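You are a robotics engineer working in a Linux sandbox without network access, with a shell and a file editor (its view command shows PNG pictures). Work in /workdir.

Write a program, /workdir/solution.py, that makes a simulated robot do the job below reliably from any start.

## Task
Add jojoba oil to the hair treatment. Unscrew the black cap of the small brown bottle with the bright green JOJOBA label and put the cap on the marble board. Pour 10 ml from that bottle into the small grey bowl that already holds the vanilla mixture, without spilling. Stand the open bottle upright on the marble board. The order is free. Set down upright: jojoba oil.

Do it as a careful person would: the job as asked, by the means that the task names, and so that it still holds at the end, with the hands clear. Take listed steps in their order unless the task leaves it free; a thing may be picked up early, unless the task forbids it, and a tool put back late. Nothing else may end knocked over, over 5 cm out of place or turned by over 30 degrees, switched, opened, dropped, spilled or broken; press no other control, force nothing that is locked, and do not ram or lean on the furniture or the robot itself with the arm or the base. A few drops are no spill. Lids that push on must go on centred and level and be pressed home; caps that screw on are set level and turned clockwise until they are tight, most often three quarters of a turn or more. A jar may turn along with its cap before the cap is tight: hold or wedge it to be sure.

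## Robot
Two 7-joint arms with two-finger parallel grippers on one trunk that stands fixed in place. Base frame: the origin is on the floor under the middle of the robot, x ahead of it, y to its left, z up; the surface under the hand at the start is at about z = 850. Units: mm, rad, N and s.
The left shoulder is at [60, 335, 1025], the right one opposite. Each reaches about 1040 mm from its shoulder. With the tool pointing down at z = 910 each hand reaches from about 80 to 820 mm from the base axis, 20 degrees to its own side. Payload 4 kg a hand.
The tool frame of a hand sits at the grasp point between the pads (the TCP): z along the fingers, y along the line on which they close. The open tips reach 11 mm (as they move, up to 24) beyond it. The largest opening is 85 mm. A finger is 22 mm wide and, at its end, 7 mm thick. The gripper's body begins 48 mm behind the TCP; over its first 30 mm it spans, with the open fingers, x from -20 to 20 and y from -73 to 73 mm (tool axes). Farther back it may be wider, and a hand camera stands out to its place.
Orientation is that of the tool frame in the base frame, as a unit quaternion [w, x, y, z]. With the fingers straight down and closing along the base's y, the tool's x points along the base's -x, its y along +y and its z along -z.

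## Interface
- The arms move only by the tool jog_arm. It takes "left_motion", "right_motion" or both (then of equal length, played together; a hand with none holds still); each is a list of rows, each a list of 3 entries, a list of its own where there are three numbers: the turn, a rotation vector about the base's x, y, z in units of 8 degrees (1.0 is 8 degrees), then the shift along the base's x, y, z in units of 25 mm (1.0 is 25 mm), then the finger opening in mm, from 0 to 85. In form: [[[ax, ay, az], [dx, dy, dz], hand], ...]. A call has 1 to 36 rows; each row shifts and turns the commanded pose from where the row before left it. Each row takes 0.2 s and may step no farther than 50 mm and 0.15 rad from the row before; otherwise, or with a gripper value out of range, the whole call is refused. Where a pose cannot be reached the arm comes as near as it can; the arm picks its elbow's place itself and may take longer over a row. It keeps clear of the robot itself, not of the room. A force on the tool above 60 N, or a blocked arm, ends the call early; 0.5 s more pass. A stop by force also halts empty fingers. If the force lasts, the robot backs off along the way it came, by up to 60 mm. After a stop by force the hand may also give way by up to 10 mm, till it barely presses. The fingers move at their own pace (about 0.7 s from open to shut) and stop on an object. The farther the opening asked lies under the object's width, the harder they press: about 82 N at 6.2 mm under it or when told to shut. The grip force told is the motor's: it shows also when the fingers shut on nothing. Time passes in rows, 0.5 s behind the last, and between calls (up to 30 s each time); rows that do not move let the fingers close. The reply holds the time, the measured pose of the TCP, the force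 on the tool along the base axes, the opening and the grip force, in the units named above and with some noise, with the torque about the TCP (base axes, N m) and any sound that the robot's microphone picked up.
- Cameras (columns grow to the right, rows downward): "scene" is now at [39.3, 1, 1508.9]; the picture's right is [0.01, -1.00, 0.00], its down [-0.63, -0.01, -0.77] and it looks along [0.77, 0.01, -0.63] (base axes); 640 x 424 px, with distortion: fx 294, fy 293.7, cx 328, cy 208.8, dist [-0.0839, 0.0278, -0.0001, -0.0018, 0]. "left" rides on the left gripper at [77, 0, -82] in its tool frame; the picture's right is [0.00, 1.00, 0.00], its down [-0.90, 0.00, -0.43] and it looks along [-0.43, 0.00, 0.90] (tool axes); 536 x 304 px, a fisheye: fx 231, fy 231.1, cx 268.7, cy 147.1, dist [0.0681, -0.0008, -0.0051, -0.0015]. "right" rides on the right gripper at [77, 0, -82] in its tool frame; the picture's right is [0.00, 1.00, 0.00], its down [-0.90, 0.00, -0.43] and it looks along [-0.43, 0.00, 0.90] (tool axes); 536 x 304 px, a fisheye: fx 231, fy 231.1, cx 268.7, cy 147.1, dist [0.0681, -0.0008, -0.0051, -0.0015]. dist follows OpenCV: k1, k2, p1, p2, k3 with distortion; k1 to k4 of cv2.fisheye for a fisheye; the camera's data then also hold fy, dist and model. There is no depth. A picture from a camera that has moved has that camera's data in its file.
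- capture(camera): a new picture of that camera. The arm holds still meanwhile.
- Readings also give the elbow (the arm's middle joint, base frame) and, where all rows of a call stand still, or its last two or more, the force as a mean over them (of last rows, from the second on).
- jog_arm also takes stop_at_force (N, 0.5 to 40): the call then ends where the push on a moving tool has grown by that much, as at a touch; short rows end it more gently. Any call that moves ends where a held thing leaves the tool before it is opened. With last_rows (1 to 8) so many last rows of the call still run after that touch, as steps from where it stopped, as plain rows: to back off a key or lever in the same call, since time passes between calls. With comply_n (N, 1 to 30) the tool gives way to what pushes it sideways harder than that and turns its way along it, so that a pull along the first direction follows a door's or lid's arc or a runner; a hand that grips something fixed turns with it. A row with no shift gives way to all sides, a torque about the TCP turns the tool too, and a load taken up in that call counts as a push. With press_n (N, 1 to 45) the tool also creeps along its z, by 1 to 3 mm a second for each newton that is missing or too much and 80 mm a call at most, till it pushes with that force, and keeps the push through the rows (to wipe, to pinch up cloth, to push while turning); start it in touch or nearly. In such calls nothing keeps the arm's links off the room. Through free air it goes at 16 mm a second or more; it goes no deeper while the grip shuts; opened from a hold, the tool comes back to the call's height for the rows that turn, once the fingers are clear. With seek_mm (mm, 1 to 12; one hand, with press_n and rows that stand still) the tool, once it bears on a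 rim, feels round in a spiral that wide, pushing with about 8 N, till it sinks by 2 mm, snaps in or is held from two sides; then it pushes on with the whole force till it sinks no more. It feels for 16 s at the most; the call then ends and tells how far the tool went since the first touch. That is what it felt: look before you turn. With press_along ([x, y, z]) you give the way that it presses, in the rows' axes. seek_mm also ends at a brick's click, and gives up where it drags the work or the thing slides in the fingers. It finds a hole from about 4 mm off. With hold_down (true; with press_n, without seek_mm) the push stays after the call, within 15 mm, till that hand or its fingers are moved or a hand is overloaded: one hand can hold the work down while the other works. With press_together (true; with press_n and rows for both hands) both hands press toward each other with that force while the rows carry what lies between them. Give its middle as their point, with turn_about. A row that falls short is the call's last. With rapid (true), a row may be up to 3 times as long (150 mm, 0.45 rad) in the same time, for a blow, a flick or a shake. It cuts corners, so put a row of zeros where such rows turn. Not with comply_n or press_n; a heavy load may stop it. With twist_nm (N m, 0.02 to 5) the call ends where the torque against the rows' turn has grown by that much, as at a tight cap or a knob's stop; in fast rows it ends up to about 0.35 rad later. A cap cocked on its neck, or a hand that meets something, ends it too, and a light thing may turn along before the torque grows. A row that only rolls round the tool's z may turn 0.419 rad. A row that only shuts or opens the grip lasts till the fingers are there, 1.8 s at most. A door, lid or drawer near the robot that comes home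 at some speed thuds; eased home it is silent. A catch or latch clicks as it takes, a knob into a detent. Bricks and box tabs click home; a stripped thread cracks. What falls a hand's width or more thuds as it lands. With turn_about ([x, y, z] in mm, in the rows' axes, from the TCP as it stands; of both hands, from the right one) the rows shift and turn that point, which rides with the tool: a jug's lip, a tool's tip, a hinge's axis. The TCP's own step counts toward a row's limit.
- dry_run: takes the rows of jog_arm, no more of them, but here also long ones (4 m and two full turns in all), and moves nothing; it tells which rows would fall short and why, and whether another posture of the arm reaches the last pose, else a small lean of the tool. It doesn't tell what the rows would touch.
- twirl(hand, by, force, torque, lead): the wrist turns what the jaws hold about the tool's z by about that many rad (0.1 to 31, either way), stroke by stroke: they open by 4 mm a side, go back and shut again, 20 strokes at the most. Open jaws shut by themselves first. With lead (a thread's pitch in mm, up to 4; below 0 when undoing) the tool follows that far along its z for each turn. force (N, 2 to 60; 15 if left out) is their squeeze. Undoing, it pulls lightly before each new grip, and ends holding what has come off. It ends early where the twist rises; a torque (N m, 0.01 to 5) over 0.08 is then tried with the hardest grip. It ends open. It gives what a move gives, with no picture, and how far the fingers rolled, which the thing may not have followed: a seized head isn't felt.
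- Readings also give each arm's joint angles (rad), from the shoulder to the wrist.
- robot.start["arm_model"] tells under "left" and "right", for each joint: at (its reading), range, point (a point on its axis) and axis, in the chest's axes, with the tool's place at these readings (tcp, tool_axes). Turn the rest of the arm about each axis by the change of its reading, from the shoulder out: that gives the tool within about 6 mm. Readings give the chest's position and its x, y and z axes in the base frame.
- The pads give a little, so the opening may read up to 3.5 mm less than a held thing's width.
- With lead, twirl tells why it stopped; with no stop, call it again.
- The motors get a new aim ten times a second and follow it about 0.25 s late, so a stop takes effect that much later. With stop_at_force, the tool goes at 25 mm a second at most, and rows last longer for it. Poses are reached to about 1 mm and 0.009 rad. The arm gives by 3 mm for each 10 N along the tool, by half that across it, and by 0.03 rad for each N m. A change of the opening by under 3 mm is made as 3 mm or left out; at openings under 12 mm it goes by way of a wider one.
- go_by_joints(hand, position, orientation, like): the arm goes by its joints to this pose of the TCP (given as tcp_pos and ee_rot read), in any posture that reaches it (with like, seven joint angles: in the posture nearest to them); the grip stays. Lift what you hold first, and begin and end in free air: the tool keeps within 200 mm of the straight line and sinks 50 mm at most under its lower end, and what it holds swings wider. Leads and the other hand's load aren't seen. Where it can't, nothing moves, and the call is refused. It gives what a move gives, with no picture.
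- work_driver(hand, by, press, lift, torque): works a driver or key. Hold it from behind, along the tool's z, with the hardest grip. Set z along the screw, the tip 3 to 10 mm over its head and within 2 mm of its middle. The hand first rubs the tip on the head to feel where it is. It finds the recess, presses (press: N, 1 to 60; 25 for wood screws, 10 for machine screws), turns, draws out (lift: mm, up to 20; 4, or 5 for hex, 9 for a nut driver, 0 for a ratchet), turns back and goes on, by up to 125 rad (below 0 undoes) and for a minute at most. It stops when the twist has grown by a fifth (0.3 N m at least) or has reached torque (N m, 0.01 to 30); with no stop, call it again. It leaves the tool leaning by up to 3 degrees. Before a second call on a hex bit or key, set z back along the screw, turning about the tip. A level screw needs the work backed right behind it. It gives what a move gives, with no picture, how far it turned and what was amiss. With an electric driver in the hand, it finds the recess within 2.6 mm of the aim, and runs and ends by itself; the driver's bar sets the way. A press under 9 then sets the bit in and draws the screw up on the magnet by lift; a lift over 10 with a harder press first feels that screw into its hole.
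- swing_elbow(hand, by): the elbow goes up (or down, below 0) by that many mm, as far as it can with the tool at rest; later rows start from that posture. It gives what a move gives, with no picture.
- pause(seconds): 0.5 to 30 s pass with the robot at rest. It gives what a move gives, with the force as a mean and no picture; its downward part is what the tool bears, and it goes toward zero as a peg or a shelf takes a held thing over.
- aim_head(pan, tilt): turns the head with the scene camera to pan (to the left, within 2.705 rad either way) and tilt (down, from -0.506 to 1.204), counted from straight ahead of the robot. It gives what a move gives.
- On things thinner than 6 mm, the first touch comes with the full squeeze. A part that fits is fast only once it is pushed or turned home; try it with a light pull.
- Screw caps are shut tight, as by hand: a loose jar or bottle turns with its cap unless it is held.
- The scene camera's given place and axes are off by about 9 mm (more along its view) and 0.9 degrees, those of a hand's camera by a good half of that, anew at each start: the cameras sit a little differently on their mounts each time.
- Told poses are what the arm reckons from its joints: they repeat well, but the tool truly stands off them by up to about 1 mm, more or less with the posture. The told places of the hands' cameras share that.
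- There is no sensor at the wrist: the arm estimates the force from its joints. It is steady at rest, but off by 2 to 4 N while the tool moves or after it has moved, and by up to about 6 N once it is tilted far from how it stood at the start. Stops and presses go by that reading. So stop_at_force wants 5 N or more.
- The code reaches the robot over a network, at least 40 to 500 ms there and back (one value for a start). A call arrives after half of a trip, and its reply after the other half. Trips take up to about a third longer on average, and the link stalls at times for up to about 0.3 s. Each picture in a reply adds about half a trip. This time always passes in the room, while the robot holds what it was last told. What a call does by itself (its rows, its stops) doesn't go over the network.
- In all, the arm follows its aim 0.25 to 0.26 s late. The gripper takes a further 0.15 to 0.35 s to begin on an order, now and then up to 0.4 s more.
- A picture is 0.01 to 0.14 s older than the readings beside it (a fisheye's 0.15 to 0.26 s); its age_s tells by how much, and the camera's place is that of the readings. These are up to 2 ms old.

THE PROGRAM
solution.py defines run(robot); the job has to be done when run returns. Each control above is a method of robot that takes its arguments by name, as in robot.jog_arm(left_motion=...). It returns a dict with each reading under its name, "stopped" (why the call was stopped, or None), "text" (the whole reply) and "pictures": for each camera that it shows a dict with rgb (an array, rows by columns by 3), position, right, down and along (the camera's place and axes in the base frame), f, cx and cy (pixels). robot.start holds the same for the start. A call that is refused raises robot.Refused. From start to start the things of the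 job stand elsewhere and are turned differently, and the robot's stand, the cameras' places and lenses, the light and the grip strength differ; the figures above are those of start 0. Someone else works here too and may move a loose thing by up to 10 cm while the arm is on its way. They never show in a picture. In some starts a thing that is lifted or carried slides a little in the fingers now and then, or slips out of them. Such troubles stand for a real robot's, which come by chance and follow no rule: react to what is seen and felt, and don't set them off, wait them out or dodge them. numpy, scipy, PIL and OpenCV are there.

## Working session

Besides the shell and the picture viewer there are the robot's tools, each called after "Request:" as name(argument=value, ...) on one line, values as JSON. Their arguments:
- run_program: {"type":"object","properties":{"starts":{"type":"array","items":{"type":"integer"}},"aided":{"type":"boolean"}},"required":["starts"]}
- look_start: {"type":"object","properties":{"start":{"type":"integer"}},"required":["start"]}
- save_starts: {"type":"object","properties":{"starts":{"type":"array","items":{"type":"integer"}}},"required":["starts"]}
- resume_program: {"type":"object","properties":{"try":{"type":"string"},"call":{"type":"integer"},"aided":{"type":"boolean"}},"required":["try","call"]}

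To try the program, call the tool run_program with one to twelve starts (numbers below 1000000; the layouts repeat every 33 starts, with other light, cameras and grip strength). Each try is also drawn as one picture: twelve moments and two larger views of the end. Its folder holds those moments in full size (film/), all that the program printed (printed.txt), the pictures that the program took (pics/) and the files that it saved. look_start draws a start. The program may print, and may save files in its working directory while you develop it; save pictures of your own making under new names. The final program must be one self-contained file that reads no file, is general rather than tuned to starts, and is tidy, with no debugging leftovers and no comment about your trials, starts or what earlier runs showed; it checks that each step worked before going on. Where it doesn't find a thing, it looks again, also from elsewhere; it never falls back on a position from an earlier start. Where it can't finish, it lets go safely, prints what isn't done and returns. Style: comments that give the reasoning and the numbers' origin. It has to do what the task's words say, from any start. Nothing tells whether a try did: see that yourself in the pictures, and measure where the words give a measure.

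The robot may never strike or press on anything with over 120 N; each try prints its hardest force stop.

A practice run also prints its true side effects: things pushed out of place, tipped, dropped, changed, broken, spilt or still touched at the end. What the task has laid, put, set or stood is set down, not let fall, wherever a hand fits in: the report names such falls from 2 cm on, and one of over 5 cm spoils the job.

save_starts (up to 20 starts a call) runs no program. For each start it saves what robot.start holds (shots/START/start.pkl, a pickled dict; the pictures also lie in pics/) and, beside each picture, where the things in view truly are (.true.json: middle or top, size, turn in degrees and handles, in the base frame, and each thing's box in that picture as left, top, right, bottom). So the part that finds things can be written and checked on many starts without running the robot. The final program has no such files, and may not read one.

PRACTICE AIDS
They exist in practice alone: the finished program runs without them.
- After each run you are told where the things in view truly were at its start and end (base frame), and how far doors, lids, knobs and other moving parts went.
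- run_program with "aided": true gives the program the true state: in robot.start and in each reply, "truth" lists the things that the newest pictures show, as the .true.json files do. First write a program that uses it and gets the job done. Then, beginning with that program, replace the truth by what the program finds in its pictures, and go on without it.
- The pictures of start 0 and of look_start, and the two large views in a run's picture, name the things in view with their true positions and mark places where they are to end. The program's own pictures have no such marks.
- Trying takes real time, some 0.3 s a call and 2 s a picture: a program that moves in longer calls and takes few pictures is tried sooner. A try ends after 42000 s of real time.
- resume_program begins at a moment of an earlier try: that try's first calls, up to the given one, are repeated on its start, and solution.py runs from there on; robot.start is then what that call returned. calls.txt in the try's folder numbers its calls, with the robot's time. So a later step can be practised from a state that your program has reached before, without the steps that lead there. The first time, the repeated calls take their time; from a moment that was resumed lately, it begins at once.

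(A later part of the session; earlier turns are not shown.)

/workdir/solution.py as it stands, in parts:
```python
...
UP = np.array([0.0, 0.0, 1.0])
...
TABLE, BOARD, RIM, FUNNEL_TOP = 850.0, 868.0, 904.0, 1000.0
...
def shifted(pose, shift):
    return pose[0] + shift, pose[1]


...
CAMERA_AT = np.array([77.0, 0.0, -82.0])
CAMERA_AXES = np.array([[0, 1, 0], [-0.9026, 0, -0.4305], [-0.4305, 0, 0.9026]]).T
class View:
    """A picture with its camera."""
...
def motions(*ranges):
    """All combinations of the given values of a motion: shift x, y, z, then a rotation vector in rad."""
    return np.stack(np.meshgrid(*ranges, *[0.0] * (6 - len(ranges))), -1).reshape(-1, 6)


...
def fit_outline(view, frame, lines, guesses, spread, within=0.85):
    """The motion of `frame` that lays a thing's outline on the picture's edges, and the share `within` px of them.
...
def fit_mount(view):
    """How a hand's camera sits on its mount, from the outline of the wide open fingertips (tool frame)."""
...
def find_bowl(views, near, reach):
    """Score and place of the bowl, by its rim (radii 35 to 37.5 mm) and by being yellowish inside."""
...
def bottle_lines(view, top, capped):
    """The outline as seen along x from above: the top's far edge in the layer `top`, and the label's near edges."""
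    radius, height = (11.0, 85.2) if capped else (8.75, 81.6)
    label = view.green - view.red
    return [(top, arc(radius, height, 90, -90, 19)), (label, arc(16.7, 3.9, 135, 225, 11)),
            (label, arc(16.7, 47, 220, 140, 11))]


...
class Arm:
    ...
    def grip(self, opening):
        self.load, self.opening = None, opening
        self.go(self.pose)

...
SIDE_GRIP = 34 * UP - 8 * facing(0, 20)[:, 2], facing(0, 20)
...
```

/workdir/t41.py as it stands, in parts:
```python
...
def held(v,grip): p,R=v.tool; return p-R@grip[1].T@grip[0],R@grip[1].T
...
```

Request:
run_program(starts=[96,97,98,99,100,101,102,103,104,105,106,107])

```text
start 96: the program ran to its end; ended at 282 s after 100 calls; force stops 0; side effects: none; picture: runs/029_start96/film.png
truly, at the start (base frame, mm): jojoba oil bottle middle [500.0, 80.0, 891.0], turned -90.0 degrees; marble board middle [502.0, -189.0, 859.0], turned 17.0 degrees; small mixing bowl middle [522.0, -239.0, 886.0], turned 17.0 degrees; funnel middle [631.0, -247.0, 963.0], turned 7.0 degrees; bottle cap middle [500.0, 80.0, 928.0], turned -90.0 degrees; cobalt dropper bottle middle [625.0, -247.0, 907.0], turned 17.0 degrees; tablespoon measure middle [602.0, -158.0, 871.0], turned 134.0 degrees; dropper middle [659.0, -144.0, 876.0], turned 26.0 degrees; right bulb wall of the blue bottle middle [679.0, -189.0, 884.0], slid to -0.0 (shut 0.0, open 4.0); bottle cap middle [675.0, 340.0, 940.0], turned -72.0 degrees; right table drawer middle [508.0, -450.0, 751.0], slid to 0.0 (shut 0.0, open 320.0)
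truly, at the end (base frame, mm): jojoba oil bottle middle [436.0, -157.0, 909.0], turned -126.0 degrees; marble board middle [502.0, -189.0, 859.0], turned 17.0 degrees; small mixing bowl middle [522.0, -239.0, 886.0], turned 17.0 degrees; funnel middle [631.0, -247.0, 963.0], turned 7.0 degrees; bottle cap middle [675.0, 340.0, 940.0], turned -72.0 degrees; cobalt dropper bottle middle [625.0, -247.0, 907.0], turned 17.0 degrees; vanilla extract bottle middle [675.0, 340.0, 897.0], turned -72.0 degrees; bottle cap middle [730.0, 430.0, 925.0], turned -78.0 degrees; teaspoon measure middle [658.0, -535.0, 852.0], turned -8.0 degrees; bottle cap middle [486.0, -116.0, 875.0], turned -46.0 degrees; tablespoon measure middle [602.0, -158.0, 871.0], turned 134.0 degrees; peppermint oil bottle middle [695.0, 515.0, 889.0], turned -65.0 degrees; rosemary oil bottle middle [730.0, 430.0, 889.0], turned -78.0 degrees; right table drawer middle [508.0, -450.0, 751.0], slid to 0.0 (shut 0.0, open 320.0); half-teaspoon measure middle [654.0, -587.0, 852.0], turned -2.0 degrees; right bulb wall of the blue bottle middle [679.0, -189.0, 884.0], slid to -0.0 (shut 0.0, open 4.0)
truly, parts that move: right bulb wall of the blue bottle slides from 0 (shut) to 4 (open) mm: -0 at the start, -0 to -0 on the way, -0 at the end; right table drawer slides from 0 (shut) to 320 (open) mm: 0 at the start, 0 to 0 on the way, 0 at the end; left bulb wall of the serum bottle slides from 0 (shut) to 4 (open) mm: -0 at the start, -0 to -0 on the way, -0 at the end; left table drawer slides from 0 (shut) to 320 (open) mm: 0 at the start, 0 to 0 on the way, 0 at the end; right bulb wall of the serum bottle slides from 0 (shut) to 4 (open) mm: -0 at the start, -0 to -0 on the way, -0 at the end; left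 bulb wall of the blue bottle slides from 0 (shut) to 4 (open) mm: -0 at the start, -0 to -0 on the way, -0 at the end
The puddle shows 10.4 ml of oil.
All is done.

start 97: the program ran to its end; ended at 262 s after 114 calls; force stops 0; side effects: none; picture: runs/029_start97/film.png
truly, at the start (base frame, mm): jojoba oil bottle middle [550.0, 30.0, 891.0], turned -90.0 degrees; marble board middle [824.0, 9.0, 859.0], turned -4.0 degrees; small mixing bowl middle [825.0, -44.0, 886.0], turned -4.0 degrees; bottle cap middle [550.0, 30.0, 928.0], turned -90.0 degrees
truly, at the end (base frame, mm): jojoba oil bottle middle [843.0, 83.0, 909.0], turned -75.0 degrees; marble board middle [824.0, 9.0, 859.0], turned -4.0 degrees; small mixing bowl middle [826.0, -11.0, 886.0], turned -17.0 degrees; bottle cap middle [725.0, 290.0, 940.0], turned -72.0 degrees; left bulb wall of the serum bottle middle [691.0, 563.0, 948.0], slid to -0.0 (shut 0.0, open 4.0); right bulb wall of the serum bottle middle [689.0, 567.0, 948.0], slid to -0.0 (shut 0.0, open 4.0); bottle cap middle [745.0, 465.0, 925.0], turned -65.0 degrees; vanilla extract bottle middle [725.0, 290.0, 897.0], turned -72.0 degrees; dropper middle [690.0, 565.0, 898.0], turned -70.0 degrees; bottle cap middle [780.0, 380.0, 925.0], turned -78.0 degrees; hair oil bottle middle [690.0, 565.0, 889.0], turned -70.0 degrees; peppermint oil bottle middle [745.0, 465.0, 889.0], turned -65.0 degrees; right table drawer middle [558.0, -500.0, 751.0], slid to 0.0 (shut 0.0, open 320.0); teaspoon measure middle [708.0, -585.0, 852.0], turned -8.0 degrees; rosemary oil bottle middle [780.0, 380.0, 889.0], turned -78.0 degrees; left table drawer middle [558.0, 200.0, 751.0], slid to 0.0 (shut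 0.0, open 320.0)
truly, parts that move: left bulb wall of the serum bottle slides from 0 (shut) to 4 (open) mm: -0 at the start, -0 to -0 on the way, -0 at the end; right bulb wall of the serum bottle slides from 0 (shut) to 4 (open) mm: -0 at the start, -0 to -0 on the way, -0 at the end; left table drawer slides from 0 (shut) to 320 (open) mm: 0 at the start, 0 to 0 on the way, 0 at the end; right bulb wall of the blue bottle slides from 0 (shut) to 4 (open) mm: -0 at the start, -0 to -0 on the way, -0 at the end; left bulb wall of the blue bottle slides from 0 (shut) to 4 (open) mm: -0 at the start, -0 to -0 on the way, -0 at the end; right table drawer slides from 0 (shut) to 320 (open) mm: 0 at the start, 0 to 0 on the way, 0 at the end
pour: the bowl has been moved
The puddle shows 9.8 ml of oil.
All is done.

start 98: the program ran to its end; ended at 266 s after 96 calls; force stops 0; side effects: none; picture: runs/029_start98/film.png
truly, at the start (base frame, mm): jojoba oil bottle middle [500.0, 130.0, 891.0], turned -90.0 degrees; marble board middle [658.0, -163.0, 859.0], turned -96.0 degrees; small mixing bowl middle [605.0, -162.0, 886.0], turned -96.0 degrees; bottle cap middle [500.0, 130.0, 928.0], turned -90.0 degrees; funnel middle [556.0, -260.0, 963.0], turned -106.0 degrees; cobalt dropper bottle middle [558.0, -255.0, 907.0], turned -96.0 degrees; right bulb wall of the blue bottle middle [591.0, -326.0, 884.0], slid to -0.0 (shut 0.0, open 4.0); tablespoon measure middle [650.0, -268.0, 871.0], turned 21.0 degrees; dropper middle [640.0, -326.0, 876.0], turned -87.0 degrees; bottle cap middle [675.0, 390.0, 940.0], turned -72.0 degrees; vanilla extract bottle middle [675.0, 390.0, 897.0], turned -72.0 degrees; left table drawer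 middle [509.0, 300.0, 751.0], slid to 0.0 (shut 0.0, open 320.0)
truly, at the end (base frame, mm): jojoba oil bottle middle [768.0, -141.0, 909.0], turned -167.0 degrees; marble board middle [658.0, -163.0, 859.0], turned -96.0 degrees; small mixing bowl middle [605.0, -162.0, 886.0], turned -96.0 degrees; funnel middle [556.0, -260.0, 963.0], turned -106.0 degrees; cobalt dropper bottle middle [558.0, -255.0, 907.0], turned -96.0 degrees; left bulb wall of the blue bottle middle [591.0, -331.0, 884.0], slid to -0.0 (shut 0.0, open 4.0); right bulb wall of the blue bottle middle [591.0, -326.0, 884.0], slid to -0.0 (shut 0.0, open 4.0); bottle cap middle [675.0, 390.0, 940.0], turned -72.0 degrees; dropper middle [640.0, -326.0, 876.0], turned -87.0 degrees; vanilla extract bottle middle [675.0, 390.0, 897.0], turned -72.0 degrees; tablespoon measure middle [650.0, -268.0, 871.0], turned 21.0 degrees; teaspoon measure middle [658.0, -485.0, 852.0], turned -8.0 degrees; half-teaspoon measure middle [654.0, -537.0, 852.0], turned -2.0 degrees; bottle cap middle [730.0, 480.0, 925.0], turned -78.0 degrees; bottle cap middle [695.0, 565.0, 925.0], turned -65.0 degrees; right table drawer middle [508.0, -400.0, 751.0], slid to 0.0 (shut 0.0, open 320.0)
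truly, parts that move: right bulb wall of the blue bottle slides from 0 (shut) to 4 (open) mm: -0 at the start, -0 to -0 on the way, -0 at the end; left table drawer slides from 0 (shut) to 320 (open) mm: 0 at the start, 0 to 0 on the way, 0 at the end; left bulb wall of the serum bottle slides from 0 (shut) to 4 (open) mm: -0 at the start, -0 to -0 on the way, -0 at the end; right bulb wall of the serum bottle slides from 0 (shut) to 4 (open) mm: -0 at the start, -0 to -0 on the way, -0 at the end; right table drawer slides from 0 (shut) to 320 (open) mm: 0 at the start, 0 to 0 on the way, 0 at the end; left bulb wall of the blue bottle slides from 0 (shut) to 4 (open) mm: -0 at the start, -0 to -0 on the way, -0 at the end
The puddle shows 9.4 ml of oil.
All is done.

start 99: the program ran to its end; ended at 278 s after 100 calls; force stops 0; side effects: none; picture: runs/029_start99/film.png
truly, at the start (base frame, mm): jojoba oil bottle middle [500.0, 130.0, 891.0], turned -90.0 degrees; marble board middle [781.0, -185.0, 859.0], turned -102.0 degrees; small mixing bowl middle [728.0, -178.0, 886.0], turned -102.0 degrees; bottle cap middle [500.0, 130.0, 928.0], turned -90.0 degrees; funnel middle [668.0, -269.0, 963.0], turned -113.0 degrees; cobalt dropper bottle middle [670.0, -264.0, 907.0], turned -102.0 degrees
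truly, at the end (base frame, mm): jojoba oil bottle middle [888.0, -162.0, 909.0], turned -141.0 degrees; marble board middle [781.0, -185.0, 859.0], turned -102.0 degrees; small mixing bowl middle [728.0, -178.0, 886.0], turned -102.0 degrees; bottle cap middle [675.0, 390.0, 940.0], turned -72.0 degrees; funnel middle [668.0, -269.0, 963.0], turned -113.0 degrees; vanilla extract bottle middle [675.0, 390.0, 897.0], turned -72.0 degrees; cobalt dropper bottle middle [670.0, -264.0, 907.0], turned -102.0 degrees; teaspoon measure middle [658.0, -485.0, 852.0], turned -8.0 degrees; left bulb wall of the blue bottle middle [694.0, -344.0, 884.0], slid to -0.0 (shut 0.0, open 4.0); right bulb wall of the blue bottle middle [694.0, -339.0, 884.0], slid to -0.0 (shut 0.0, open 4.0); bottle cap middle [730.0, 480.0, 925.0], turned -78.0 degrees; half-teaspoon measure middle [654.0, -537.0, 852.0], turned -2.0 degrees; bottle cap middle [695.0, 565.0, 925.0], turned -65.0 degrees; right table drawer middle [508.0, -400.0, 751.0], slid to 0.0 (shut 0.0, open 320.0); left table drawer middle [509.0, 300.0, 751.0], slid to 0.0 (shut 0.0, open 320.0); dropper middle [743.0, -345.0, 876.0], turned -94.0 degrees
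truly, parts that move: left table drawer slides from 0 (shut) to 320 (open) mm: 0 at the start, 0 to 0 on the way, 0 at the end; left bulb wall of the serum bottle slides from 0 (shut) to 4 (open) mm: -0 at the start, -0 to -0 on the way, -0 at the end; right bulb wall of the serum bottle slides from 0 (shut) to 4 (open) mm: -0 at the start, -0 to -0 on the way, -0 at the end; right bulb wall of the blue bottle slides from 0 (shut) to 4 (open) mm: -0 at the start, -0 to -0 on the way, -0 at the end; left bulb wall of the blue bottle slides from 0 (shut) to 4 (open) mm: -0 at the start, -0 to -0 on the way, -0 at the end; right table drawer slides from 0 (shut) to 320 (open) mm: 0 at the start, 0 to 0 on the way, 0 at the end
The puddle shows 10.8 ml of oil.
All is done.

start 100: the program ran to its end; ended at 263 s after 99 calls; force stops 0; side effects: none; picture: runs/029_start100/film.png
truly, at the start (base frame, mm): jojoba oil bottle middle [600.0, 80.0, 891.0], turned -90.0 degrees; marble board middle [636.0, -248.0, 859.0], turned 22.0 degrees; small mixing bowl middle [659.0, -296.0, 886.0], turned 22.0 degrees; bottle cap middle [600.0, 80.0, 928.0], turned -90.0 degrees
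truly, at the end (base frame, mm): jojoba oil bottle middle [565.0, -249.0, 909.0], turned -64.0 degrees; marble board middle [636.0, -248.0, 859.0], turned 22.0 degrees; small mixing bowl middle [659.0, -296.0, 886.0], turned 22.0 degrees; bottle cap middle [595.0, -188.0, 875.0], turned -50.0 degrees; funnel middle [768.0, -295.0, 963.0], turned 11.0 degrees; bottle cap middle [775.0, 340.0, 940.0], turned -72.0 degrees; cobalt dropper bottle middle [763.0, -296.0, 907.0], turned 22.0 degrees; vanilla extract bottle middle [775.0, 340.0, 897.0], turned -72.0 degrees; right table drawer middle [608.0, -450.0, 751.0], slid to 0.0 (shut 0.0, open 320.0); left bulb wall of the serum bottle middle [741.0, 613.0, 948.0], slid to -0.0 (shut 0.0, open 4.0)
truly, parts that move: left bulb wall of the serum bottle slides from 0 (shut) to 4 (open) mm: -0 at the start, -0 to -0 on the way, -0 at the end; right bulb wall of the blue bottle slides from 0 (shut) to 4 (open) mm: -0 at the start, -0 to -0 on the way, -0 at the end; left table drawer slides from 0 (shut) to 320 (open) mm: 0 at the start, 0 to 0 on the way, 0 at the end; right table drawer slides from 0 (shut) to 320 (open) mm: 0 at the start, 0 to 0 on the way, 0 at the end; right bulb wall of the serum bottle slides from 0 (shut) to 4 (open) mm: -0 at the start, -0 to -0 on the way, -0 at the end
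The puddle shows 10.0 ml of oil.
All is done.

start 101: the program ran to its end; ended at 246 s after 100 calls; force stops 0; side effects: none; picture: runs/029_start101/film.png
truly, at the start (base frame, mm): jojoba oil bottle middle [550.0, 30.0, 891.0], turned -90.0 degrees; marble board middle [644.0, -261.0, 859.0], turned 91.0 degrees; small mixing bowl middle [697.0, -256.0, 886.0], turned 91.0 degrees; bottle cap middle [550.0, 30.0, 928.0], turned -90.0 degrees; tablespoon measure middle [641.0, -157.0, 871.0], turned -153.0 degrees; funnel middle [734.0, -154.0, 963.0], turned 81.0 degrees; dropper middle [644.0, -98.0, 876.0], turned 100.0 degrees; right bulb wall of the serum bottle middle [689.0, 567.0, 948.0], slid to -0.0 (shut 0.0, open 4.0); left bulb wall of the serum bottle middle [691.0, 563.0, 948.0], slid to -0.0 (shut 0.0, open 4.0); left bulb wall of the blue bottle middle [692.0, -87.0, 884.0], slid to -0.0 (shut 0.0, open 4.0); dropper middle [690.0, 565.0, 898.0], turned -70.0 degrees; cobalt dropper bottle middle [734.0, -159.0, 907.0], turned 91.0 degrees; hair oil bottle middle [690.0, 565.0, 889.0], turned -70.0 degrees
truly, at the end (base frame, mm): jojoba oil bottle middle [609.0, -328.0, 909.0], turned -106.0 degrees; marble board middle [644.0, -261.0, 859.0], turned 91.0 degrees; small mixing bowl middle [699.0, -259.0, 886.0], turned 91.0 degrees; bottle cap middle [590.0, -272.0, 875.0], turned -40.0 degrees; bottle cap middle [725.0, 290.0, 940.0], turned -72.0 degrees; bottle cap middle [745.0, 465.0, 925.0], turned -65.0 degrees; vanilla extract bottle middle [725.0, 290.0, 897.0], turned -72.0 degrees; bottle cap middle [780.0, 380.0, 925.0], turned -78.0 degrees; funnel middle [734.0, -154.0, 963.0], turned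 81.0 degrees; hair oil bottle middle [690.0, 565.0, 889.0], turned -70.0 degrees; peppermint oil bottle middle [745.0, 465.0, 889.0], turned -65.0 degrees; tablespoon measure middle [641.0, -157.0, 871.0], turned -153.0 degrees; right table drawer middle [558.0, -500.0, 751.0], slid to 0.0 (shut 0.0, open 320.0); teaspoon measure middle [708.0, -585.0, 852.0], turned -8.0 degrees; rosemary oil bottle middle [780.0, 380.0, 889.0], turned -78.0 degrees; left table drawer middle [558.0, 200.0, 751.0], slid to 0.0 (shut 0.0, open 320.0)
truly, parts that move: right bulb wall of the serum bottle slides from 0 (shut) to 4 (open) mm: -0 at the start, -0 to -0 on the way, -0 at the end; left bulb wall of the serum bottle slides from 0 (shut) to 4 (open) mm: -0 at the start, -0 to -0 on the way, -0 at the end; left bulb wall of the blue bottle slides from 0 (shut) to 4 (open) mm: -0 at the start, -0 to -0 on the way, -0 at the end; right bulb wall of the blue bottle slides from 0 (shut) to 4 (open) mm: -0 at the start, -0 to -0 on the way, -0 at the end; left table drawer slides from 0 (shut) to 320 (open) mm: 0 at the start, 0 to 0 on the way, 0 at the end; right table drawer slides from 0 (shut) to 320 (open) mm: 0 at the start, 0 to 0 on the way, 0 at the end
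The puddle shows 11.4 ml of oil.
All is done.

start 102: the program ran to its end; ended at 246 s after 98 calls; force stops 0; side effects: none; picture: runs/029_start102/film.png
truly, at the start (base frame, mm): jojoba oil bottle middle [500.0, 80.0, 891.0], turned -90.0 degrees; marble board middle [770.0, -269.0, 859.0], turned -13.0 degrees; small mixing bowl middle [761.0, -321.0, 886.0], turned -13.0 degrees; bottle cap middle [500.0, 80.0, 928.0], turned -90.0 degrees; bottle cap middle [675.0, 340.0, 940.0], turned -72.0 degrees
truly, at the end (base frame, mm): jojoba oil bottle middle [792.0, -195.0, 909.0], turned -109.0 degrees; marble board middle [770.0, -269.0, 859.0], turned -13.0 degrees; small mixing bowl middle [761.0, -321.0, 886.0], turned -13.0 degrees; bottle cap middle [675.0, 340.0, 940.0], turned -72.0 degrees; vanilla extract bottle middle [675.0, 340.0, 897.0], turned -72.0 degrees; bottle cap middle [695.0, 515.0, 925.0], turned -65.0 degrees; bottle cap middle [730.0, 430.0, 925.0], turned -78.0 degrees; teaspoon measure middle [658.0, -535.0, 852.0], turned -8.0 degrees; peppermint oil bottle middle [695.0, 515.0, 889.0], turned -65.0 degrees; rosemary oil bottle middle [730.0, 430.0, 889.0], turned -78.0 degrees; right table drawer middle [508.0, -450.0, 751.0], slid to 0.0 (shut 0.0, open 320.0); half-teaspoon measure middle [655.0, -586.0, 852.0], turned -2.0 degrees
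truly, parts that move: left bulb wall of the serum bottle slides from 0 (shut) to 4 (open) mm: -0 at the start, -0 to -0 on the way, -0 at the end; right bulb wall of the serum bottle slides from 0 (shut) to 4 (open) mm: -0 at the start, -0 to -0 on the way, -0 at the end; right bulb wall of the blue bottle slides from 0 (shut) to 4 (open) mm: -0 at the start, -0 to -0 on the way, -0 at the end; right table drawer slides from 0 (shut) to 320 (open) mm: 0 at the start, 0 to 0 on the way, 0 at the end
The puddle shows 11.0 ml of oil.
All is done.

start 103: the program ran to its end; ended at 253 s after 101 calls; force stops 0; side effects: none; picture: runs/029_start103/film.png
truly, at the start (base frame, mm): jojoba oil bottle middle [550.0, 30.0, 891.0], turned -90.0 degrees; marble board middle [673.0, -316.0, 859.0], turned 23.0 degrees; small mixing bowl middle [698.0, -363.0, 886.0], turned 23.0 degrees; bottle cap middle [550.0, 30.0, 928.0], turned -90.0 degrees; bottle cap middle [725.0, 290.0, 940.0], turned -72.0 degrees; left table drawer middle [559.0, 200.0, 751.0], slid to 0.0 (shut 0.0, open 320.0); vanilla extract bottle middle [725.0, 290.0, 897.0], turned -72.0 degrees
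truly, at the end (base frame, mm): jojoba oil bottle middle [611.0, -311.0, 909.0], turned -132.0 degrees; marble board middle [673.0, -316.0, 859.0], turned 23.0 degrees; small mixing bowl middle [698.0, -363.0, 886.0], turned 23.0 degrees; bottle cap middle [725.0, 290.0, 940.0], turned -72.0 degrees; bottle cap middle [627.0, -243.0, 875.0], turned -50.0 degrees; bottle cap middle [745.0, 465.0, 925.0], turned -65.0 degrees; vanilla extract bottle middle [725.0, 290.0, 897.0], turned -72.0 degrees; funnel middle [807.0, -358.0, 963.0], turned 13.0 degrees; bottle cap middle [780.0, 380.0, 925.0], turned -78.0 degrees; hair oil bottle middle [690.0, 565.0, 889.0], turned -70.0 degrees; peppermint oil bottle middle [745.0, 465.0, 889.0], turned -65.0 degrees; right table drawer middle [558.0, -500.0, 751.0], slid to 0.0 (shut 0.0, open 320.0); teaspoon measure middle [708.0, -585.0, 852.0], turned -8.0 degrees; rosemary oil bottle middle [780.0, 380.0, 889.0], turned -78.0 degrees; left table drawer middle [559.0, 200.0, 751.0], slid to 0.0 (shut 0.0, open 320.0); cobalt dropper bottle middle [801.0, -360.0, 907.0], turned 23.0 degrees
truly, parts that move: left table drawer slides from 0 (shut) to 320 (open) mm: 0 at the start, 0 to 0 on the way, 0 at the end; left bulb wall of the serum bottle slides from 0 (shut) to 4 (open) mm: -0 at the start, -0 to -0 on the way, -0 at the end; right bulb wall of the serum bottle slides from 0 (shut) to 4 (open) mm: -0 at the start, -0 to -0 on the way, -0 at the end; right bulb wall of the blue bottle slides from 0 (shut) to 4 (open) mm: -0 at the start, -0 to -0 on the way, -0 at the end; right table drawer slides from 0 (shut) to 320 (open) mm: 0 at the start, 0 to 0 on the way, 0 at the end
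The puddle shows 11.4 ml of oil.
All is done.

start 104: the program ran to its end; ended at 256 s after 101 calls; force stops 0; side effects: none; picture: runs/029_start104/film.png
truly, at the start (base frame, mm): jojoba oil bottle middle [500.0, 80.0, 891.0], turned -90.0 degrees; marble board middle [621.0, -217.0, 859.0], turned 101.0 degrees; small mixing bowl middle [672.0, -202.0, 886.0], turned 101.0 degrees; bottle cap middle [500.0, 80.0, 928.0], turned -90.0 degrees; bottle cap middle [675.0, 340.0, 940.0], turned -72.0 degrees; funnel middle [690.0, -94.0, 963.0], turned 91.0 degrees; vanilla extract bottle middle [675.0, 340.0, 897.0], turned -72.0 degrees; tablespoon measure middle [599.0, -114.0, 871.0], turned -142.0 degrees; dropper middle [590.0, -56.0, 876.0], turned 110.0 degrees; left table drawer middle [509.0, 250.0, 751.0], slid to 0.0 (shut 0.0, open 320.0); cobalt dropper bottle middle [690.0, -100.0, 907.0], turned 101.0 degrees; bottle cap middle [730.0, 430.0, 925.0], turned -78.0 degrees
truly, at the end (base frame, mm): jojoba oil bottle middle [583.0, -266.0, 909.0], turned -114.0 degrees; marble board middle [621.0, -217.0, 859.0], turned 101.0 degrees; small mixing bowl middle [672.0, -202.0, 886.0], turned 101.0 degrees; bottle cap middle [675.0, 340.0, 940.0], turned -72.0 degrees; bottle cap middle [550.0, -224.0, 875.0], turned -65.0 degrees; vanilla extract bottle middle [675.0, 340.0, 897.0], turned -72.0 degrees; bottle cap middle [730.0, 430.0, 925.0], turned -78.0 degrees; teaspoon measure middle [658.0, -535.0, 852.0], turned -8.0 degrees; peppermint oil bottle middle [695.0, 515.0, 889.0], turned -65.0 degrees; rosemary oil bottle middle [730.0, 430.0, 889.0], turned -78.0 degrees; right table drawer middle [508.0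, -450.0, 751.0], slid to 0.0 (shut 0.0, open 320.0); half-teaspoon measure middle [654.0, -587.0, 852.0], turned -2.0 degrees; left table drawer middle [509.0, 250.0, 751.0], slid to 0.0 (shut 0.0, open 320.0); funnel middle [690.0, -94.0, 963.0], turned 91.0 degrees; tablespoon measure middle [599.0, -114.0, 871.0], turned -142.0 degrees
truly, parts that move: left table drawer slides from 0 (shut) to 320 (open) mm: 0 at the start, 0 to 0 on the way, 0 at the end; left bulb wall of the serum bottle slides from 0 (shut) to 4 (open) mm: -0 at the start, -0 to -0 on the way, -0 at the end; right bulb wall of the blue bottle slides from 0 (shut) to 4 (open) mm: -0 at the start, -0 to -0 on the way, -0 at the end; left bulb wall of the blue bottle slides from 0 (shut) to 4 (open) mm: -0 at the start, -0 to -0 on the way, -0 at the end; right bulb wall of the serum bottle slides from 0 (shut) to 4 (open) mm: -0 at the start, -0 to -0 on the way, -0 at the end; right table drawer slides from 0 (shut) to 320 (open) mm: 0 at the start, 0 to 0 on the way, 0 at the end
The puddle shows 10.2 ml of oil.
All is done.

start 105: the program ran to its end; ended at 249 s after 100 calls; force stops 0; side effects: none; picture: runs/029_start105/film.png
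truly, at the start (base frame, mm): jojoba oil bottle middle [500.0, 130.0, 891.0], turned -90.0 degrees; marble board middle [818.0, -138.0, 859.0], turned -94.0 degrees; small mixing bowl middle [764.0, -138.0, 886.0], turned -94.0 degrees; bottle cap middle [500.0, 130.0, 928.0], turned -90.0 degrees; funnel middle [717.0, -237.0, 963.0], turned -105.0 degrees
truly, at the end (base frame, mm): jojoba oil bottle middle [916.0, -101.0, 909.0], turned -137.0 degrees; marble board middle [818.0, -138.0, 859.0], turned -94.0 degrees; small mixing bowl middle [764.0, -138.0, 886.0], turned -94.0 degrees; bottle cap middle [675.0, 390.0, 940.0], turned -72.0 degrees; vanilla extract bottle middle [675.0, 390.0, 897.0], turned -72.0 degrees; funnel middle [717.0, -237.0, 963.0], turned -105.0 degrees; teaspoon measure middle [658.0, -485.0, 852.0], turned -8.0 degrees; half-teaspoon measure middle [654.0, -537.0, 852.0], turned -2.0 degrees; bottle cap middle [730.0, 480.0, 925.0], turned -78.0 degrees; bottle cap middle [695.0, 565.0, 925.0], turned -65.0 degrees; right table drawer middle [508.0, -400.0, 751.0], slid to 0.0 (shut 0.0, open 320.0); left table drawer middle [509.0, 300.0, 751.0], slid to 0.0 (shut 0.0, open 320.0); cobalt dropper bottle middle [719.0, -232.0, 907.0], turned -94.0 degrees; left bulb wall of the serum bottle middle [641.0, 662.0, 948.0], slid to -0.0 (shut 0.0, open 4.0); rosemary oil bottle middle [730.0, 480.0, 889.0], turned -78.0 degrees; peppermint oil bottle middle [695.0, 565.0, 889.0], turned -65.0 degrees
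truly, parts that move: left table drawer slides from 0 (shut) to 320 (open) mm: 0 at the start, 0 to 0 on the way, 0 at the end; left bulb wall of the serum bottle slides from 0 (shut) to 4 (open) mm: -0 at the start, -0 to -0 on the way, -0 at the end; right bulb wall of the serum bottle slides from 0 (shut) to 4 (open) mm: -0 at the start, -0 to -0 on the way, -0 at the end; right bulb wall of the blue bottle slides from 0 (shut) to 4 (open) mm: -0 at the start, -0 to -0 on the way, -0 at the end; left bulb wall of the blue bottle slides from 0 (shut) to 4 (open) mm: -0 at the start, -0 to -0 on the way, -0 at the end; right table drawer slides from 0 (shut) to 320 (open) mm: 0 at the start, 0 to 0 on the way, 0 at the end
The puddle shows 10.8 ml of oil.
All is done.

start 106: the program ran to its end; ended at 253 s after 101 calls; force stops 0; side effects: none; picture: runs/029_start106/film.png
truly, at the start (base frame, mm): jojoba oil bottle middle [500.0, 80.0, 891.0], turned -90.0 degrees; marble board middle [791.0, -182.0, 859.0], turned -61.0 degrees; small mixing bowl middle [746.0, -212.0, 886.0], turned -61.0 degrees; bottle cap middle [500.0, 80.0, 928.0], turned -90.0 degrees; bottle cap middle [675.0, 340.0, 940.0], turned -72.0 degrees; vanilla extract bottle middle [675.0, 340.0, 897.0], turned -72.0 degrees; left table drawer middle [509.0, 250.0, 751.0], slid to 0.0 (shut 0.0, open 320.0)
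truly, at the end (base frame, mm): jojoba oil bottle middle [864.0, -114.0, 909.0], turned -136.0 degrees; marble board middle [791.0, -182.0, 859.0], turned -61.0 degrees; small mixing bowl middle [746.0, -212.0, 886.0], turned -61.0 degrees; bottle cap middle [675.0, 340.0, 940.0], turned -72.0 degrees; vanilla extract bottle middle [675.0, 340.0, 897.0], turned -72.0 degrees; bottle cap middle [695.0, 515.0, 925.0], turned -65.0 degrees; bottle cap middle [730.0, 430.0, 925.0], turned -78.0 degrees; funnel middle [761.0, -320.0, 963.0], turned -72.0 degrees; left bulb wall of the serum bottle middle [641.0, 612.0, 948.0], slid to -0.0 (shut 0.0, open 4.0); right bulb wall of the serum bottle middle [639.0, 617.0, 948.0], slid to -0.0 (shut 0.0, open 4.0); teaspoon measure middle [658.0, -535.0, 852.0], turned -8.0 degrees; peppermint oil bottle middle [695.0, 515.0, 889.0], turned -65.0 degrees; rosemary oil bottle middle [730.0, 430.0, 889.0], turned -78.0 degrees; dropper middle [640.0, 615.0, 898.0], turned -70.0 degrees; right table drawer middle [508.0, -450.0, 751.0], slid to 0.0 (shut 0.0, open 320.0); half-teaspoon measure middle [654.0, -587.0, 852.0], turned -2.0 degrees
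truly, parts that move: left table drawer slides from 0 (shut) to 320 (open) mm: 0 at the start, 0 to 0 on the way, 0 at the end; left bulb wall of the serum bottle slides from 0 (shut) to 4 (open) mm: -0 at the start, -0 to -0 on the way, -0 at the end; right bulb wall of the serum bottle slides from 0 (shut) to 4 (open) mm: -0 at the start, -0 to -0 on the way, -0 at the end; right bulb wall of the blue bottle slides from 0 (shut) to 4 (open) mm: -0 at the start, -0 to -0 on the way, -0 at the end; left bulb wall of the blue bottle slides from 0 (shut) to 4 (open) mm: -0 at the start, -0 to -0 on the way, -0 at the end; right table drawer slides from 0 (shut) to 320 (open) mm: 0 at the start, 0 to 0 on the way, 0 at the end
The puddle shows 11.4 ml of oil.
All is done.

start 107: the program ran to its end; ended at 239 s after 98 calls; force stops 0; side effects: none; picture: runs/029_start107/film.png
truly, at the start (base frame, mm): jojoba oil bottle middle [500.0, 30.0, 891.0], turned -90.0 degrees; marble board middle [811.0, -67.0, 859.0], turned -91.0 degrees; small mixing bowl middle [757.0, -71.0, 886.0], turned -91.0 degrees; bottle cap middle [500.0, 30.0, 928.0], turned -90.0 degrees; funnel middle [716.0, -172.0, 963.0], turned -101.0 degrees; cobalt dropper bottle middle [717.0, -166.0, 907.0], turned -91.0 degrees; bottle cap middle [675.0, 290.0, 940.0], turned -72.0 degrees; right bulb wall of the blue bottle middle [756.0, -235.0, 884.0], slid to -0.0 (shut 0.0, open 4.0)
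truly, at the end (base frame, mm): jojoba oil bottle middle [894.0, -13.0, 909.0], turned -115.0 degrees; marble board middle [811.0, -67.0, 859.0], turned -91.0 degrees; small mixing bowl middle [757.0, -71.0, 886.0], turned -91.0 degrees; bottle cap middle [675.0, 290.0, 940.0], turned -72.0 degrees; bottle cap middle [695.0, 465.0, 925.0], turned -65.0 degrees; vanilla extract bottle middle [675.0, 290.0, 897.0], turned -72.0 degrees; bottle cap middle [730.0, 380.0, 925.0], turned -78.0 degrees; peppermint oil bottle middle [695.0, 465.0, 889.0], turned -65.0 degrees; hair oil bottle middle [640.0, 565.0, 889.0], turned -70.0 degrees; rosemary oil bottle middle [730.0, 380.0, 889.0], turned -78.0 degrees; funnel middle [716.0, -172.0, 963.0], turned -101.0 degrees; teaspoon measure middle [658.0, -585.0, 852.0], turned -8.0 degrees; right table drawer middle [508.0, -500.0, 751.0], slid to 0.0 (shut 0.0, open 320.0); half-teaspoon measure middle [654.0, -637.0, 852.0], turned -2.0 degrees; left table drawer middle [509.0, 200.0, 751.0], slid to 0.0 (shut 0.0, open 320.0); cobalt dropper bottle middle [717.0, -166.0, 907.0], turned -91.0 degrees
truly, parts that move: right bulb wall of the blue bottle slides from 0 (shut) to 4 (open) mm: -0 at the start, -0 to -0 on the way, -0 at the end; left bulb wall of the serum bottle slides from 0 (shut) to 4 (open) mm: -0 at the start, -0 to -0 on the way, -0 at the end; left table drawer slides from 0 (shut) to 320 (open) mm: 0 at the start, 0 to 0 on the way, 0 at the end; right bulb wall of the serum bottle slides from 0 (shut) to 4 (open) mm: -0 at the start, -0 to -0 on the way, -0 at the end; left bulb wall of the blue bottle slides from 0 (shut) to 4 (open) mm: -0 at the start, -0 to -0 on the way, -0 at the end; right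 table drawer slides from 0 (shut) to 320 (open) mm: 0 at the start, 0 to 0 on the way, 0 at the end
The puddle shows 9.2 ml of oil.
All is done.
```

```bash
cd /workdir && cp solution.py old/solution_029.py; ls runs/029_start97 runs/029_start97/pics | head -20; head -c 700 runs/029_start97/calls.txt; echo; f=$(ls runs/029_start97/pics/*.json | sed -n 5p); echo $f; head -c 600 $f
```

```text
runs/029_start97:
calls.txt
film
film.png
pics
printed.txt
solution.py

runs/029_start97/pics:
000_left.json
000_left.png
000_right.json
000_right.png
000_scene.json
000_scene.png
005_right.json
005_right.png
007_right.json
007_right.png
010_right.json
1 6.1 s go_by_joints
2 14.8 s go_by_joints
3 14.9 s capture
4 19.0 s go_by_joints
5 19.1 s capture
6 22.8 s go_by_joints
7 22.9 s capture
8 25.9 s go_by_joints
9 26.1 s dry_run
10 27.7 s jog_arm
11 27.8 s capture
12 29.2 s jog_arm
13 29.3 s capture
14 31.6 s jog_arm
15 33.4 s jog_arm
16 33.5 s capture
17 36.5 s jog_arm
18 38.5 s jog_arm
19 49.3 s twirl
20 50.1 s jog_arm
21 52.1 s jog_arm
22 63.0 s twirl
23 63.8 s jog_arm
24 66.0 s jog_arm
25 77.7 s twirl
26 78.5 s jog_arm
27 80.8 s jog_arm
28 91.7 s twirl
29 92.5 s jog_arm
30 94.7 s jog_arm
31 103.1 s twirl
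32 106.1 s jog_arm
33 108.9 s jog_arm
34 109.5 s dry_run
35 112.3 s jog_arm
36 113.3 s jog_arm
37 119.8 s jog_arm
38 121.2 s jog_arm
39 
runs/029_start97/pics/007_right.json
{"position": [571.4, 32.4, 1219.6], "right": [-0.102, -0.9948, -0.0019], "down": [-0.9326, 0.0963, -0.3478], "along": [0.3462, -0.0337, -0.9376], "f": 231.0, "cx": 268.7, "cy": 147.1, "fy": 231.1, "dist": [0.0681, -0.0008, -0.0051, -0.0015], "model": "fisheye", "age_s": 0.191}
```

```bash
cd /workdir && cat > t63.py <<'E'
import sys,glob,json,numpy as np,cv2
from PIL import Image
from solution import *
def load(f):
    p=json.load(open(f)); p['rgb']=np.array(Image.open(f[:-4]+'png').convert('RGB')); return p
d=sys.argv[1]; near=np.array([float(sys.argv[2]),float(sys.argv[3]),RIM])
mounts={h:fit_mount(View(load(f'runs/{d}/pics/000_{h}.json')))[0] for h in('left','right')}
out=[]
for f in sorted(glob.glob(f'runs/{d}/pics/*.json')):
    h=f.split('_')[-1][:-5]
    if h not in mounts: continue
    v=View(load(f),mounts[h]); s,b=find_bowl([v],near,60)
    if s>0.45: out.append(f"{f.split('/')[-1][:5]}:{b[0]:.0f},{b[1]:.0f}({s:.1f})")
print(d,' '.join(out))
E
python t63.py 029_start97 825 -30; python t63.py 029_start101 697 -256; awk '$1>=38 && $1<=66 {printf "%s:%s:%s ", $1,$2,substr($4,1,3)}' runs/029_start97/calls.txt
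```

```text
029_start97 000_l:820,-44(0.8) 000_r:824,-40(0.8) 005_r:822,-40(0.7) 007_r:824,-40(0.8) 014_r:825,-40(0.5) 057_l:826,-42(0.9) 072_r:826,6(0.8) 083_r:826,-10(0.7) 086_r:826,-9(0.7) 088_r:826,-9(0.7) 090_r:826,-10(0.7) 092_r:825,-10(0.7) 095_r:826,-10(0.7) 097_r:826,-9(0.7) 099_r:826,-9(0.7) 101_r:826,-9(0.7) 103_r:826,-9(0.7) 106_r:826,-9(0.7) 108_r:826,-9(0.7) 110_r:828,-8(0.8) 113_r:828,-8(0.8) 116_r:828,-8(0.8) 119_r:826,-9(0.8) 134_r:826,-8(0.8) 137_l:830,-9(0.9)
029_start101 000_r:694,-254(0.8) 005_r:700,-256(0.9) 007_r:702,-256(0.9) 010_r:704,-258(0.8) 014_r:704,-264(0.6) 057_l:698,-256(0.9) 067_r:702,-258(0.6) 069_r:702,-262(0.7) 072_r:702,-259(0.8) 074_r:702,-259(0.8) 076_r:702,-259(0.8) 078_r:702,-259(0.8) 081_r:702,-259(0.8) 083_r:702,-259(0.8) 085_r:702,-259(0.8) 087_r:700,-259(0.8) 089_r:702,-260(0.8) 092_r:702,-260(0.8) 094_r:702,-260(0.8) 097_r:700,-260(0.8) 101_r:702,-260(0.8) 103_r:700,-258(0.7) 109_r:702,-258(0.9) 118_r:704,-260(0.9) 122_l:702,-260(0.9)
38:121.2:jog 39:122.7:jog 40:124.7:jog 41:126.7:jog 42:127.9:jog 43:132.6:go_ 44:132.7:cap 45:136.2:go_ 46:136.3:cap 47:137.7:dry 48:139.4:jog 49:143.2:jog 50:143.4:cap 51:146.7:jog 52:146.8:cap 53:149.5:jog 54:149.6:cap 55:151.7:jog 56:151.8:cap 57:157.6:jog 58:157.7:cap 59:158.9:go_ 60:159.0:cap 61:160.2:dry 62:161.6:jog 63:163.3:jog 64:163.4:cap 65:166.9:jog 66:167.0:cap 
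```

```bash
cd /workdir && cat > t64.py <<'E'
import sys,glob,json,numpy as np,cv2
d=sys.argv[1]; a,b=int(sys.argv[2]),int(sys.argv[3]); ims=[]
for f in sorted(glob.glob(f'runs/{d}/pics/*_right.png')):
    n=int(f.split('/')[-1][:3])
    if a<=n<=b:
        im=cv2.imread(f)[:, 68:468].copy(); cv2.putText(im,str(n),(5,18),0,0.6,(0,0,255),2); ims.append(im); print(n,json.load(open(f[:-3]+'json'))['position'])
ims=ims[:9]
while len(ims)%3: ims.append(ims[0]*0)
cv2.imwrite('tmp/m.png',np.vstack([np.hstack(ims[i:i+3]) for i in range(0,len(ims),3)]))
E
python t64.py 029_start97 58 86
```

```text
60 [492.6, 25.5, 990.8]
64 [774.6, -1.3, 1050.8]
67 [774.6, -49.3, 1031.3]
69 [773.3, -50.0, 1131.4]
72 [684.8, -8.4, 1133.2]
74 [774.1, -0.2, 1049.5]
76 [774.1, -0.4, 1050.0]
81 [779.1, 42.7, 1076.0]
83 [771.8, -20.4, 1051.2]
86 [770.9, -52.1, 1023.1]
```

View /workdir/tmp/m.png

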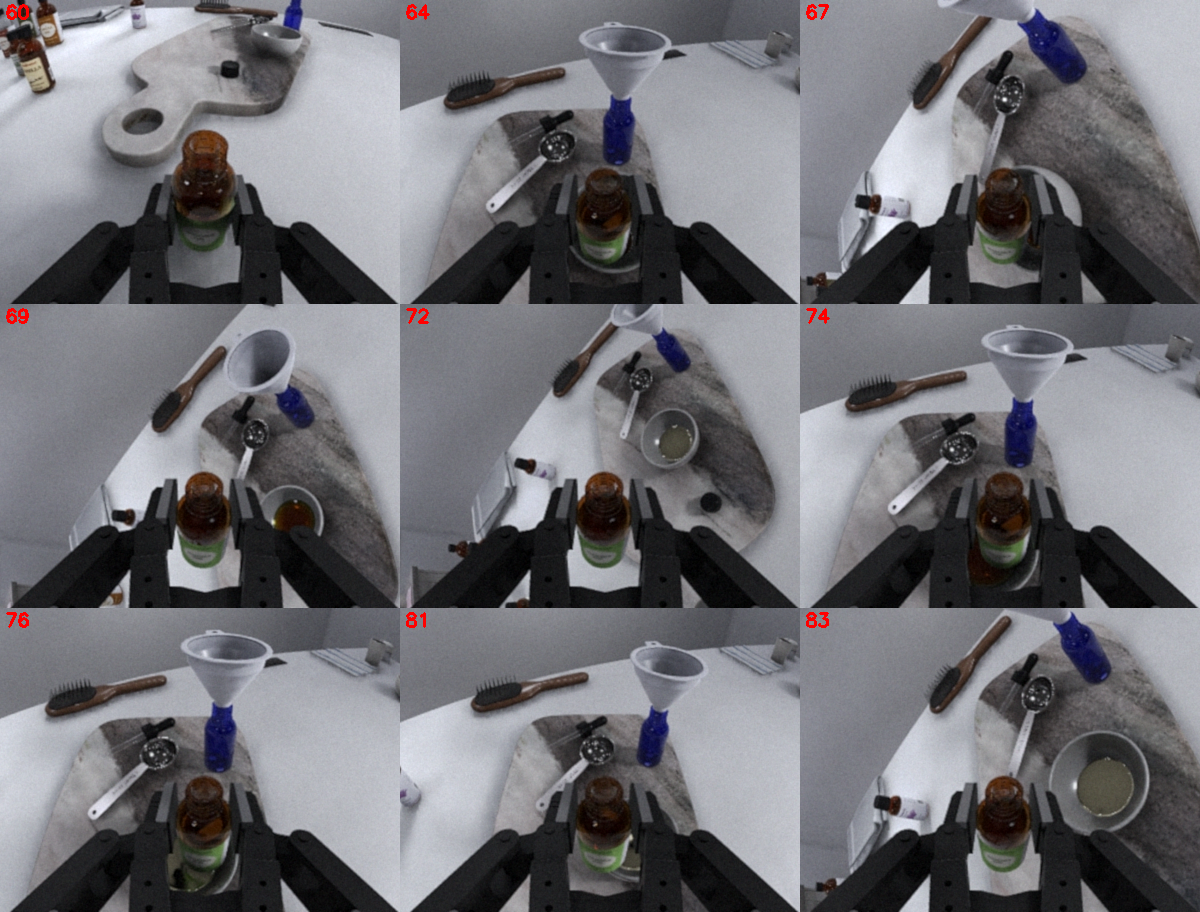

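```bash
cd /workdir && cat > t65.py <<'E'
import sys,glob,json,numpy as np,cv2,time
from PIL import Image
from solution import *
def load(f):
    p=json.load(open(f)); p['rgb']=np.array(Image.open(f[:-4]+'png').convert('RGB')); return p
def hand(v):
    R=v.told[1]@CAMERA_AXES.T; return v.told[0]-R@CAMERA_AT,R
if __name__=='__main__':
  for d in sys.argv[1:]:
    mount=fit_mount(View(load(f'runs/{d}/pics/000_right.json')))[0]; out=[]
    for f in sorted(glob.glob(f'runs/{d}/pics/*_right.json')):
        if int(f.split('/')[-1][:3])<58: continue
        v=View(load(f),mount); p,R=hand(v); grip=np.array([-7.5,0,37]),SIDE_GRIP[1]
        frame=p-R@grip[1].T@grip[0],R@grip[1].T
        mid=34*UP; pivot=shifted(frame,frame[1]@mid); lines=[(a,q-mid) for a,q in bottle_lines(v,v.blue,False)]
        gs=motions(range(-20,21),0,range(-36,16,3),0,np.radians(np.arange(-21,22,1.5)))
        m,s=fit_outline(v,pivot,lines,gs,np.array([10,1,15,.01,.06,1e-4]))
        out.append(f"{f.split('/')[-1][:3]} t{np.degrees(np.arccos(min(frame[1][2,2],1))):.0f} z{p[2]:.0f}: x{m[0]:.0f} z{m[2]:.0f} p{np.degrees(m[4]):.0f} s{s:.2f}")
    print(d,' | '.join(out))
E
python t65.py 029_start97 029_start101
```

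```text
029_start97 060 t1 z890: x-0 z-1 p-0 s0.98 | 064 t0 z950: x-0 z-27 p0 s0.78 | 067 t45 z945: x-0 z-28 p1 s0.90 | 069 t45 z1045: x-0 z-27 p0 s0.95 | 072 t45 z1047: x-1 z-26 p-0 s0.98 | 074 t0 z949: x-0 z-27 p1 s0.93 | 076 t0 z950: x-0 z-27 p0 s0.90 | 081 t3 z973: x-0 z-28 p1 s0.85 | 083 t44 z965: x-1 z-26 p0 s0.98 | 086 t59 z954: x-0 z-27 p1 s0.98 | 088 t65 z951: x-1 z-26 p0 s0.95 | 090 t70 z950: x-0 z-27 p1 s0.98 | 092 t72 z949: x-0 z-27 p1 s0.98 | 095 t75 z950: x-0 z-27 p0 s1.00 | 097 t77 z949: x-0 z-27 p1 s0.95 | 099 t78 z948: x-0 z-27 p0 s0.93 | 101 t79 z950: x-0 z-27 p0 s0.93 | 103 t81 z950: x-0 z-27 p1 s0.98 | 106 t81 z949: x-0 z-27 p1 s0.95 | 108 t81 z949: x-0 z-27 p0 s0.93 | 110 t84 z950: x-0 z-27 p0 s0.95 | 113 t87 z949: x-0 z-27 p0 s0.98 | 116 t90 z950: x-0 z-27 p1 s1.00 | 119 t55 z958: x-0 z-27 p1 s0.98 | 121 t1 z976: x0 z-29 p2 s0.90 | 124 t1 z974: x-0 z-27 p1 s0.95 | 134 t24 z1108: x-15 z-18 p-1 s0.34
029_start101 060 t0 z892: x-1 z-2 p0 s0.98 | 065 t0 z950: x-0 z-24 p-0 s0.90 | 067 t46 z962: x-1 z-24 p-0 s0.93 | 069 t61 z955: x-1 z-24 p-0 s0.93 | 072 t66 z953: x-1 z-25 p-0 s0.90 | 074 t71 z952: x-1 z-25 p-0 s0.90 | 076 t73 z950: x-1 z-25 p-0 s0.93 | 078 t76 z950: x-1 z-25 p-0 s0.93 | 081 t79 z949: x-1 z-25 p-0 s0.93 | 083 t79 z948: x-1 z-25 p-0 s0.93 | 085 t81 z947: x-1 z-25 p-0 s0.93 | 087 t82 z946: x-1 z-25 p-0 s0.93 | 089 t82 z945: x-1 z-25 p0 s0.90 | 092 t82 z945: x-1 z-25 p0 s0.90 | 094 t86 z942: x-1 z-25 p0 s0.90 | 097 t88 z941: x-1 z-24 p0 s0.90 | 101 t91 z942: x-1 z-25 p0 s0.93 | 103 t56 z957: x-1 z-24 p-0 s0.93 | 105 t1 z973: x-1 z-25 p1 s0.98 | 109 t1 z969: x-1 z-24 p-1 s0.98 | 118 t24 z1109: x-1 z0 p-1 s0.20
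```

```bash
cd /workdir && python - <<'E'
import pickle,numpy as np
res=dict(pickle.load(open('tmp/held.pkl','rb'))); sp=np.array([5,1,5,.01,.03,1e-4])
for d in ('022_start58','023_start71','023_start72','024_start78','024_start79','027_start3','027_start1','023_start77'):
    o=res[d]; idx=[0,1,2,len(o)//2,-4,-3,-2,-1]
    print(d[4:],' | '.join('t%.0f x%.0f z%.0f p%.0f'%(o[i][0],m[0],m[2],np.degrees(m[4])) for i in idx for m,s in [max(o[i][1:],key=lambda t:t[1]-0.01*np.linalg.norm(t[0]/sp))]))
E
```

```text
start58 t0 x-0 z0 p-0 | t0 x-6 z-1 p3 | t44 x-7 z-1 p3 | t77 x-7 z-1 p3 | t87 x-6 z-1 p3 | t54 x-7 z-1 p3 | t3 x-7 z-1 p3 | t3 x-7 z-1 p3
start71 t0 x0 z2 p-0 | t0 x-6 z-1 p-0 | t46 x-5 z-0 p-1 | t80 x-5 z-1 p-1 | t91 x-6 z-2 p0 | t56 x-6 z-1 p-1 | t0 x-5 z-2 p0 | t1 x-9 z-0 p2
start72 t0 x0 z-1 p-0 | t0 x-4 z-2 p2 | t44 x-3 z-2 p2 | t78 x-3 z-3 p2 | t89 x-3 z-3 p2 | t54 x-5 z-2 p3 | t2 x-6 z-1 p3 | t2 x-5 z-1 p3
start78 t0 x0 z-0 p-0 | t0 x-3 z-3 p-1 | t46 x-5 z-2 p-1 | t79 x-3 z-3 p-1 | t90 x-3 z-3 p-1 | t56 x-3 z-2 p-1 | t0 x-3 z-2 p-1 | t1 x-3 z-3 p-1
start79 t0 x-0 z0 p-1 | t0 x-1 z1 p-0 | t45 x-1 z-0 p-0 | t79 x-1 z-1 p-1 | t90 x-3 z0 p0 | t55 x-7 z1 p1 | t1 x-6 z1 p2 | t1 x-6 z1 p2
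start3 t0 x-0 z0 p-1 | t0 x-3 z-2 p-0 | t45 x-3 z-2 p-0 | t79 x-3 z-3 p-1 | t90 x-4 z-2 p-0 | t55 x-8 z0 p1 | t1 x-14 z-1 p5 | t4 x-15 z1 p4
start1 t0 x0 z-4 p-0 | t0 x-0 z-5 p0 | t45 x-1 z-5 p0 | t79 x-0 z-6 p1 | t89 x-1 z-6 p1 | t55 x-1 z-5 p1 | t0 x-1 z-5 p1 | t1 x-1 z-4 p0
start77 t0 x-1 z1 p-0 | t0 x-1 z1 p0 | t45 x-3 z-1 p0 | t79 x-3 z-1 p1 | t89 x-3 z-0 p-0 | t54 x-3 z-1 p0 | t2 x-3 z-0 p0 | t1 x-3 z1 p0
```

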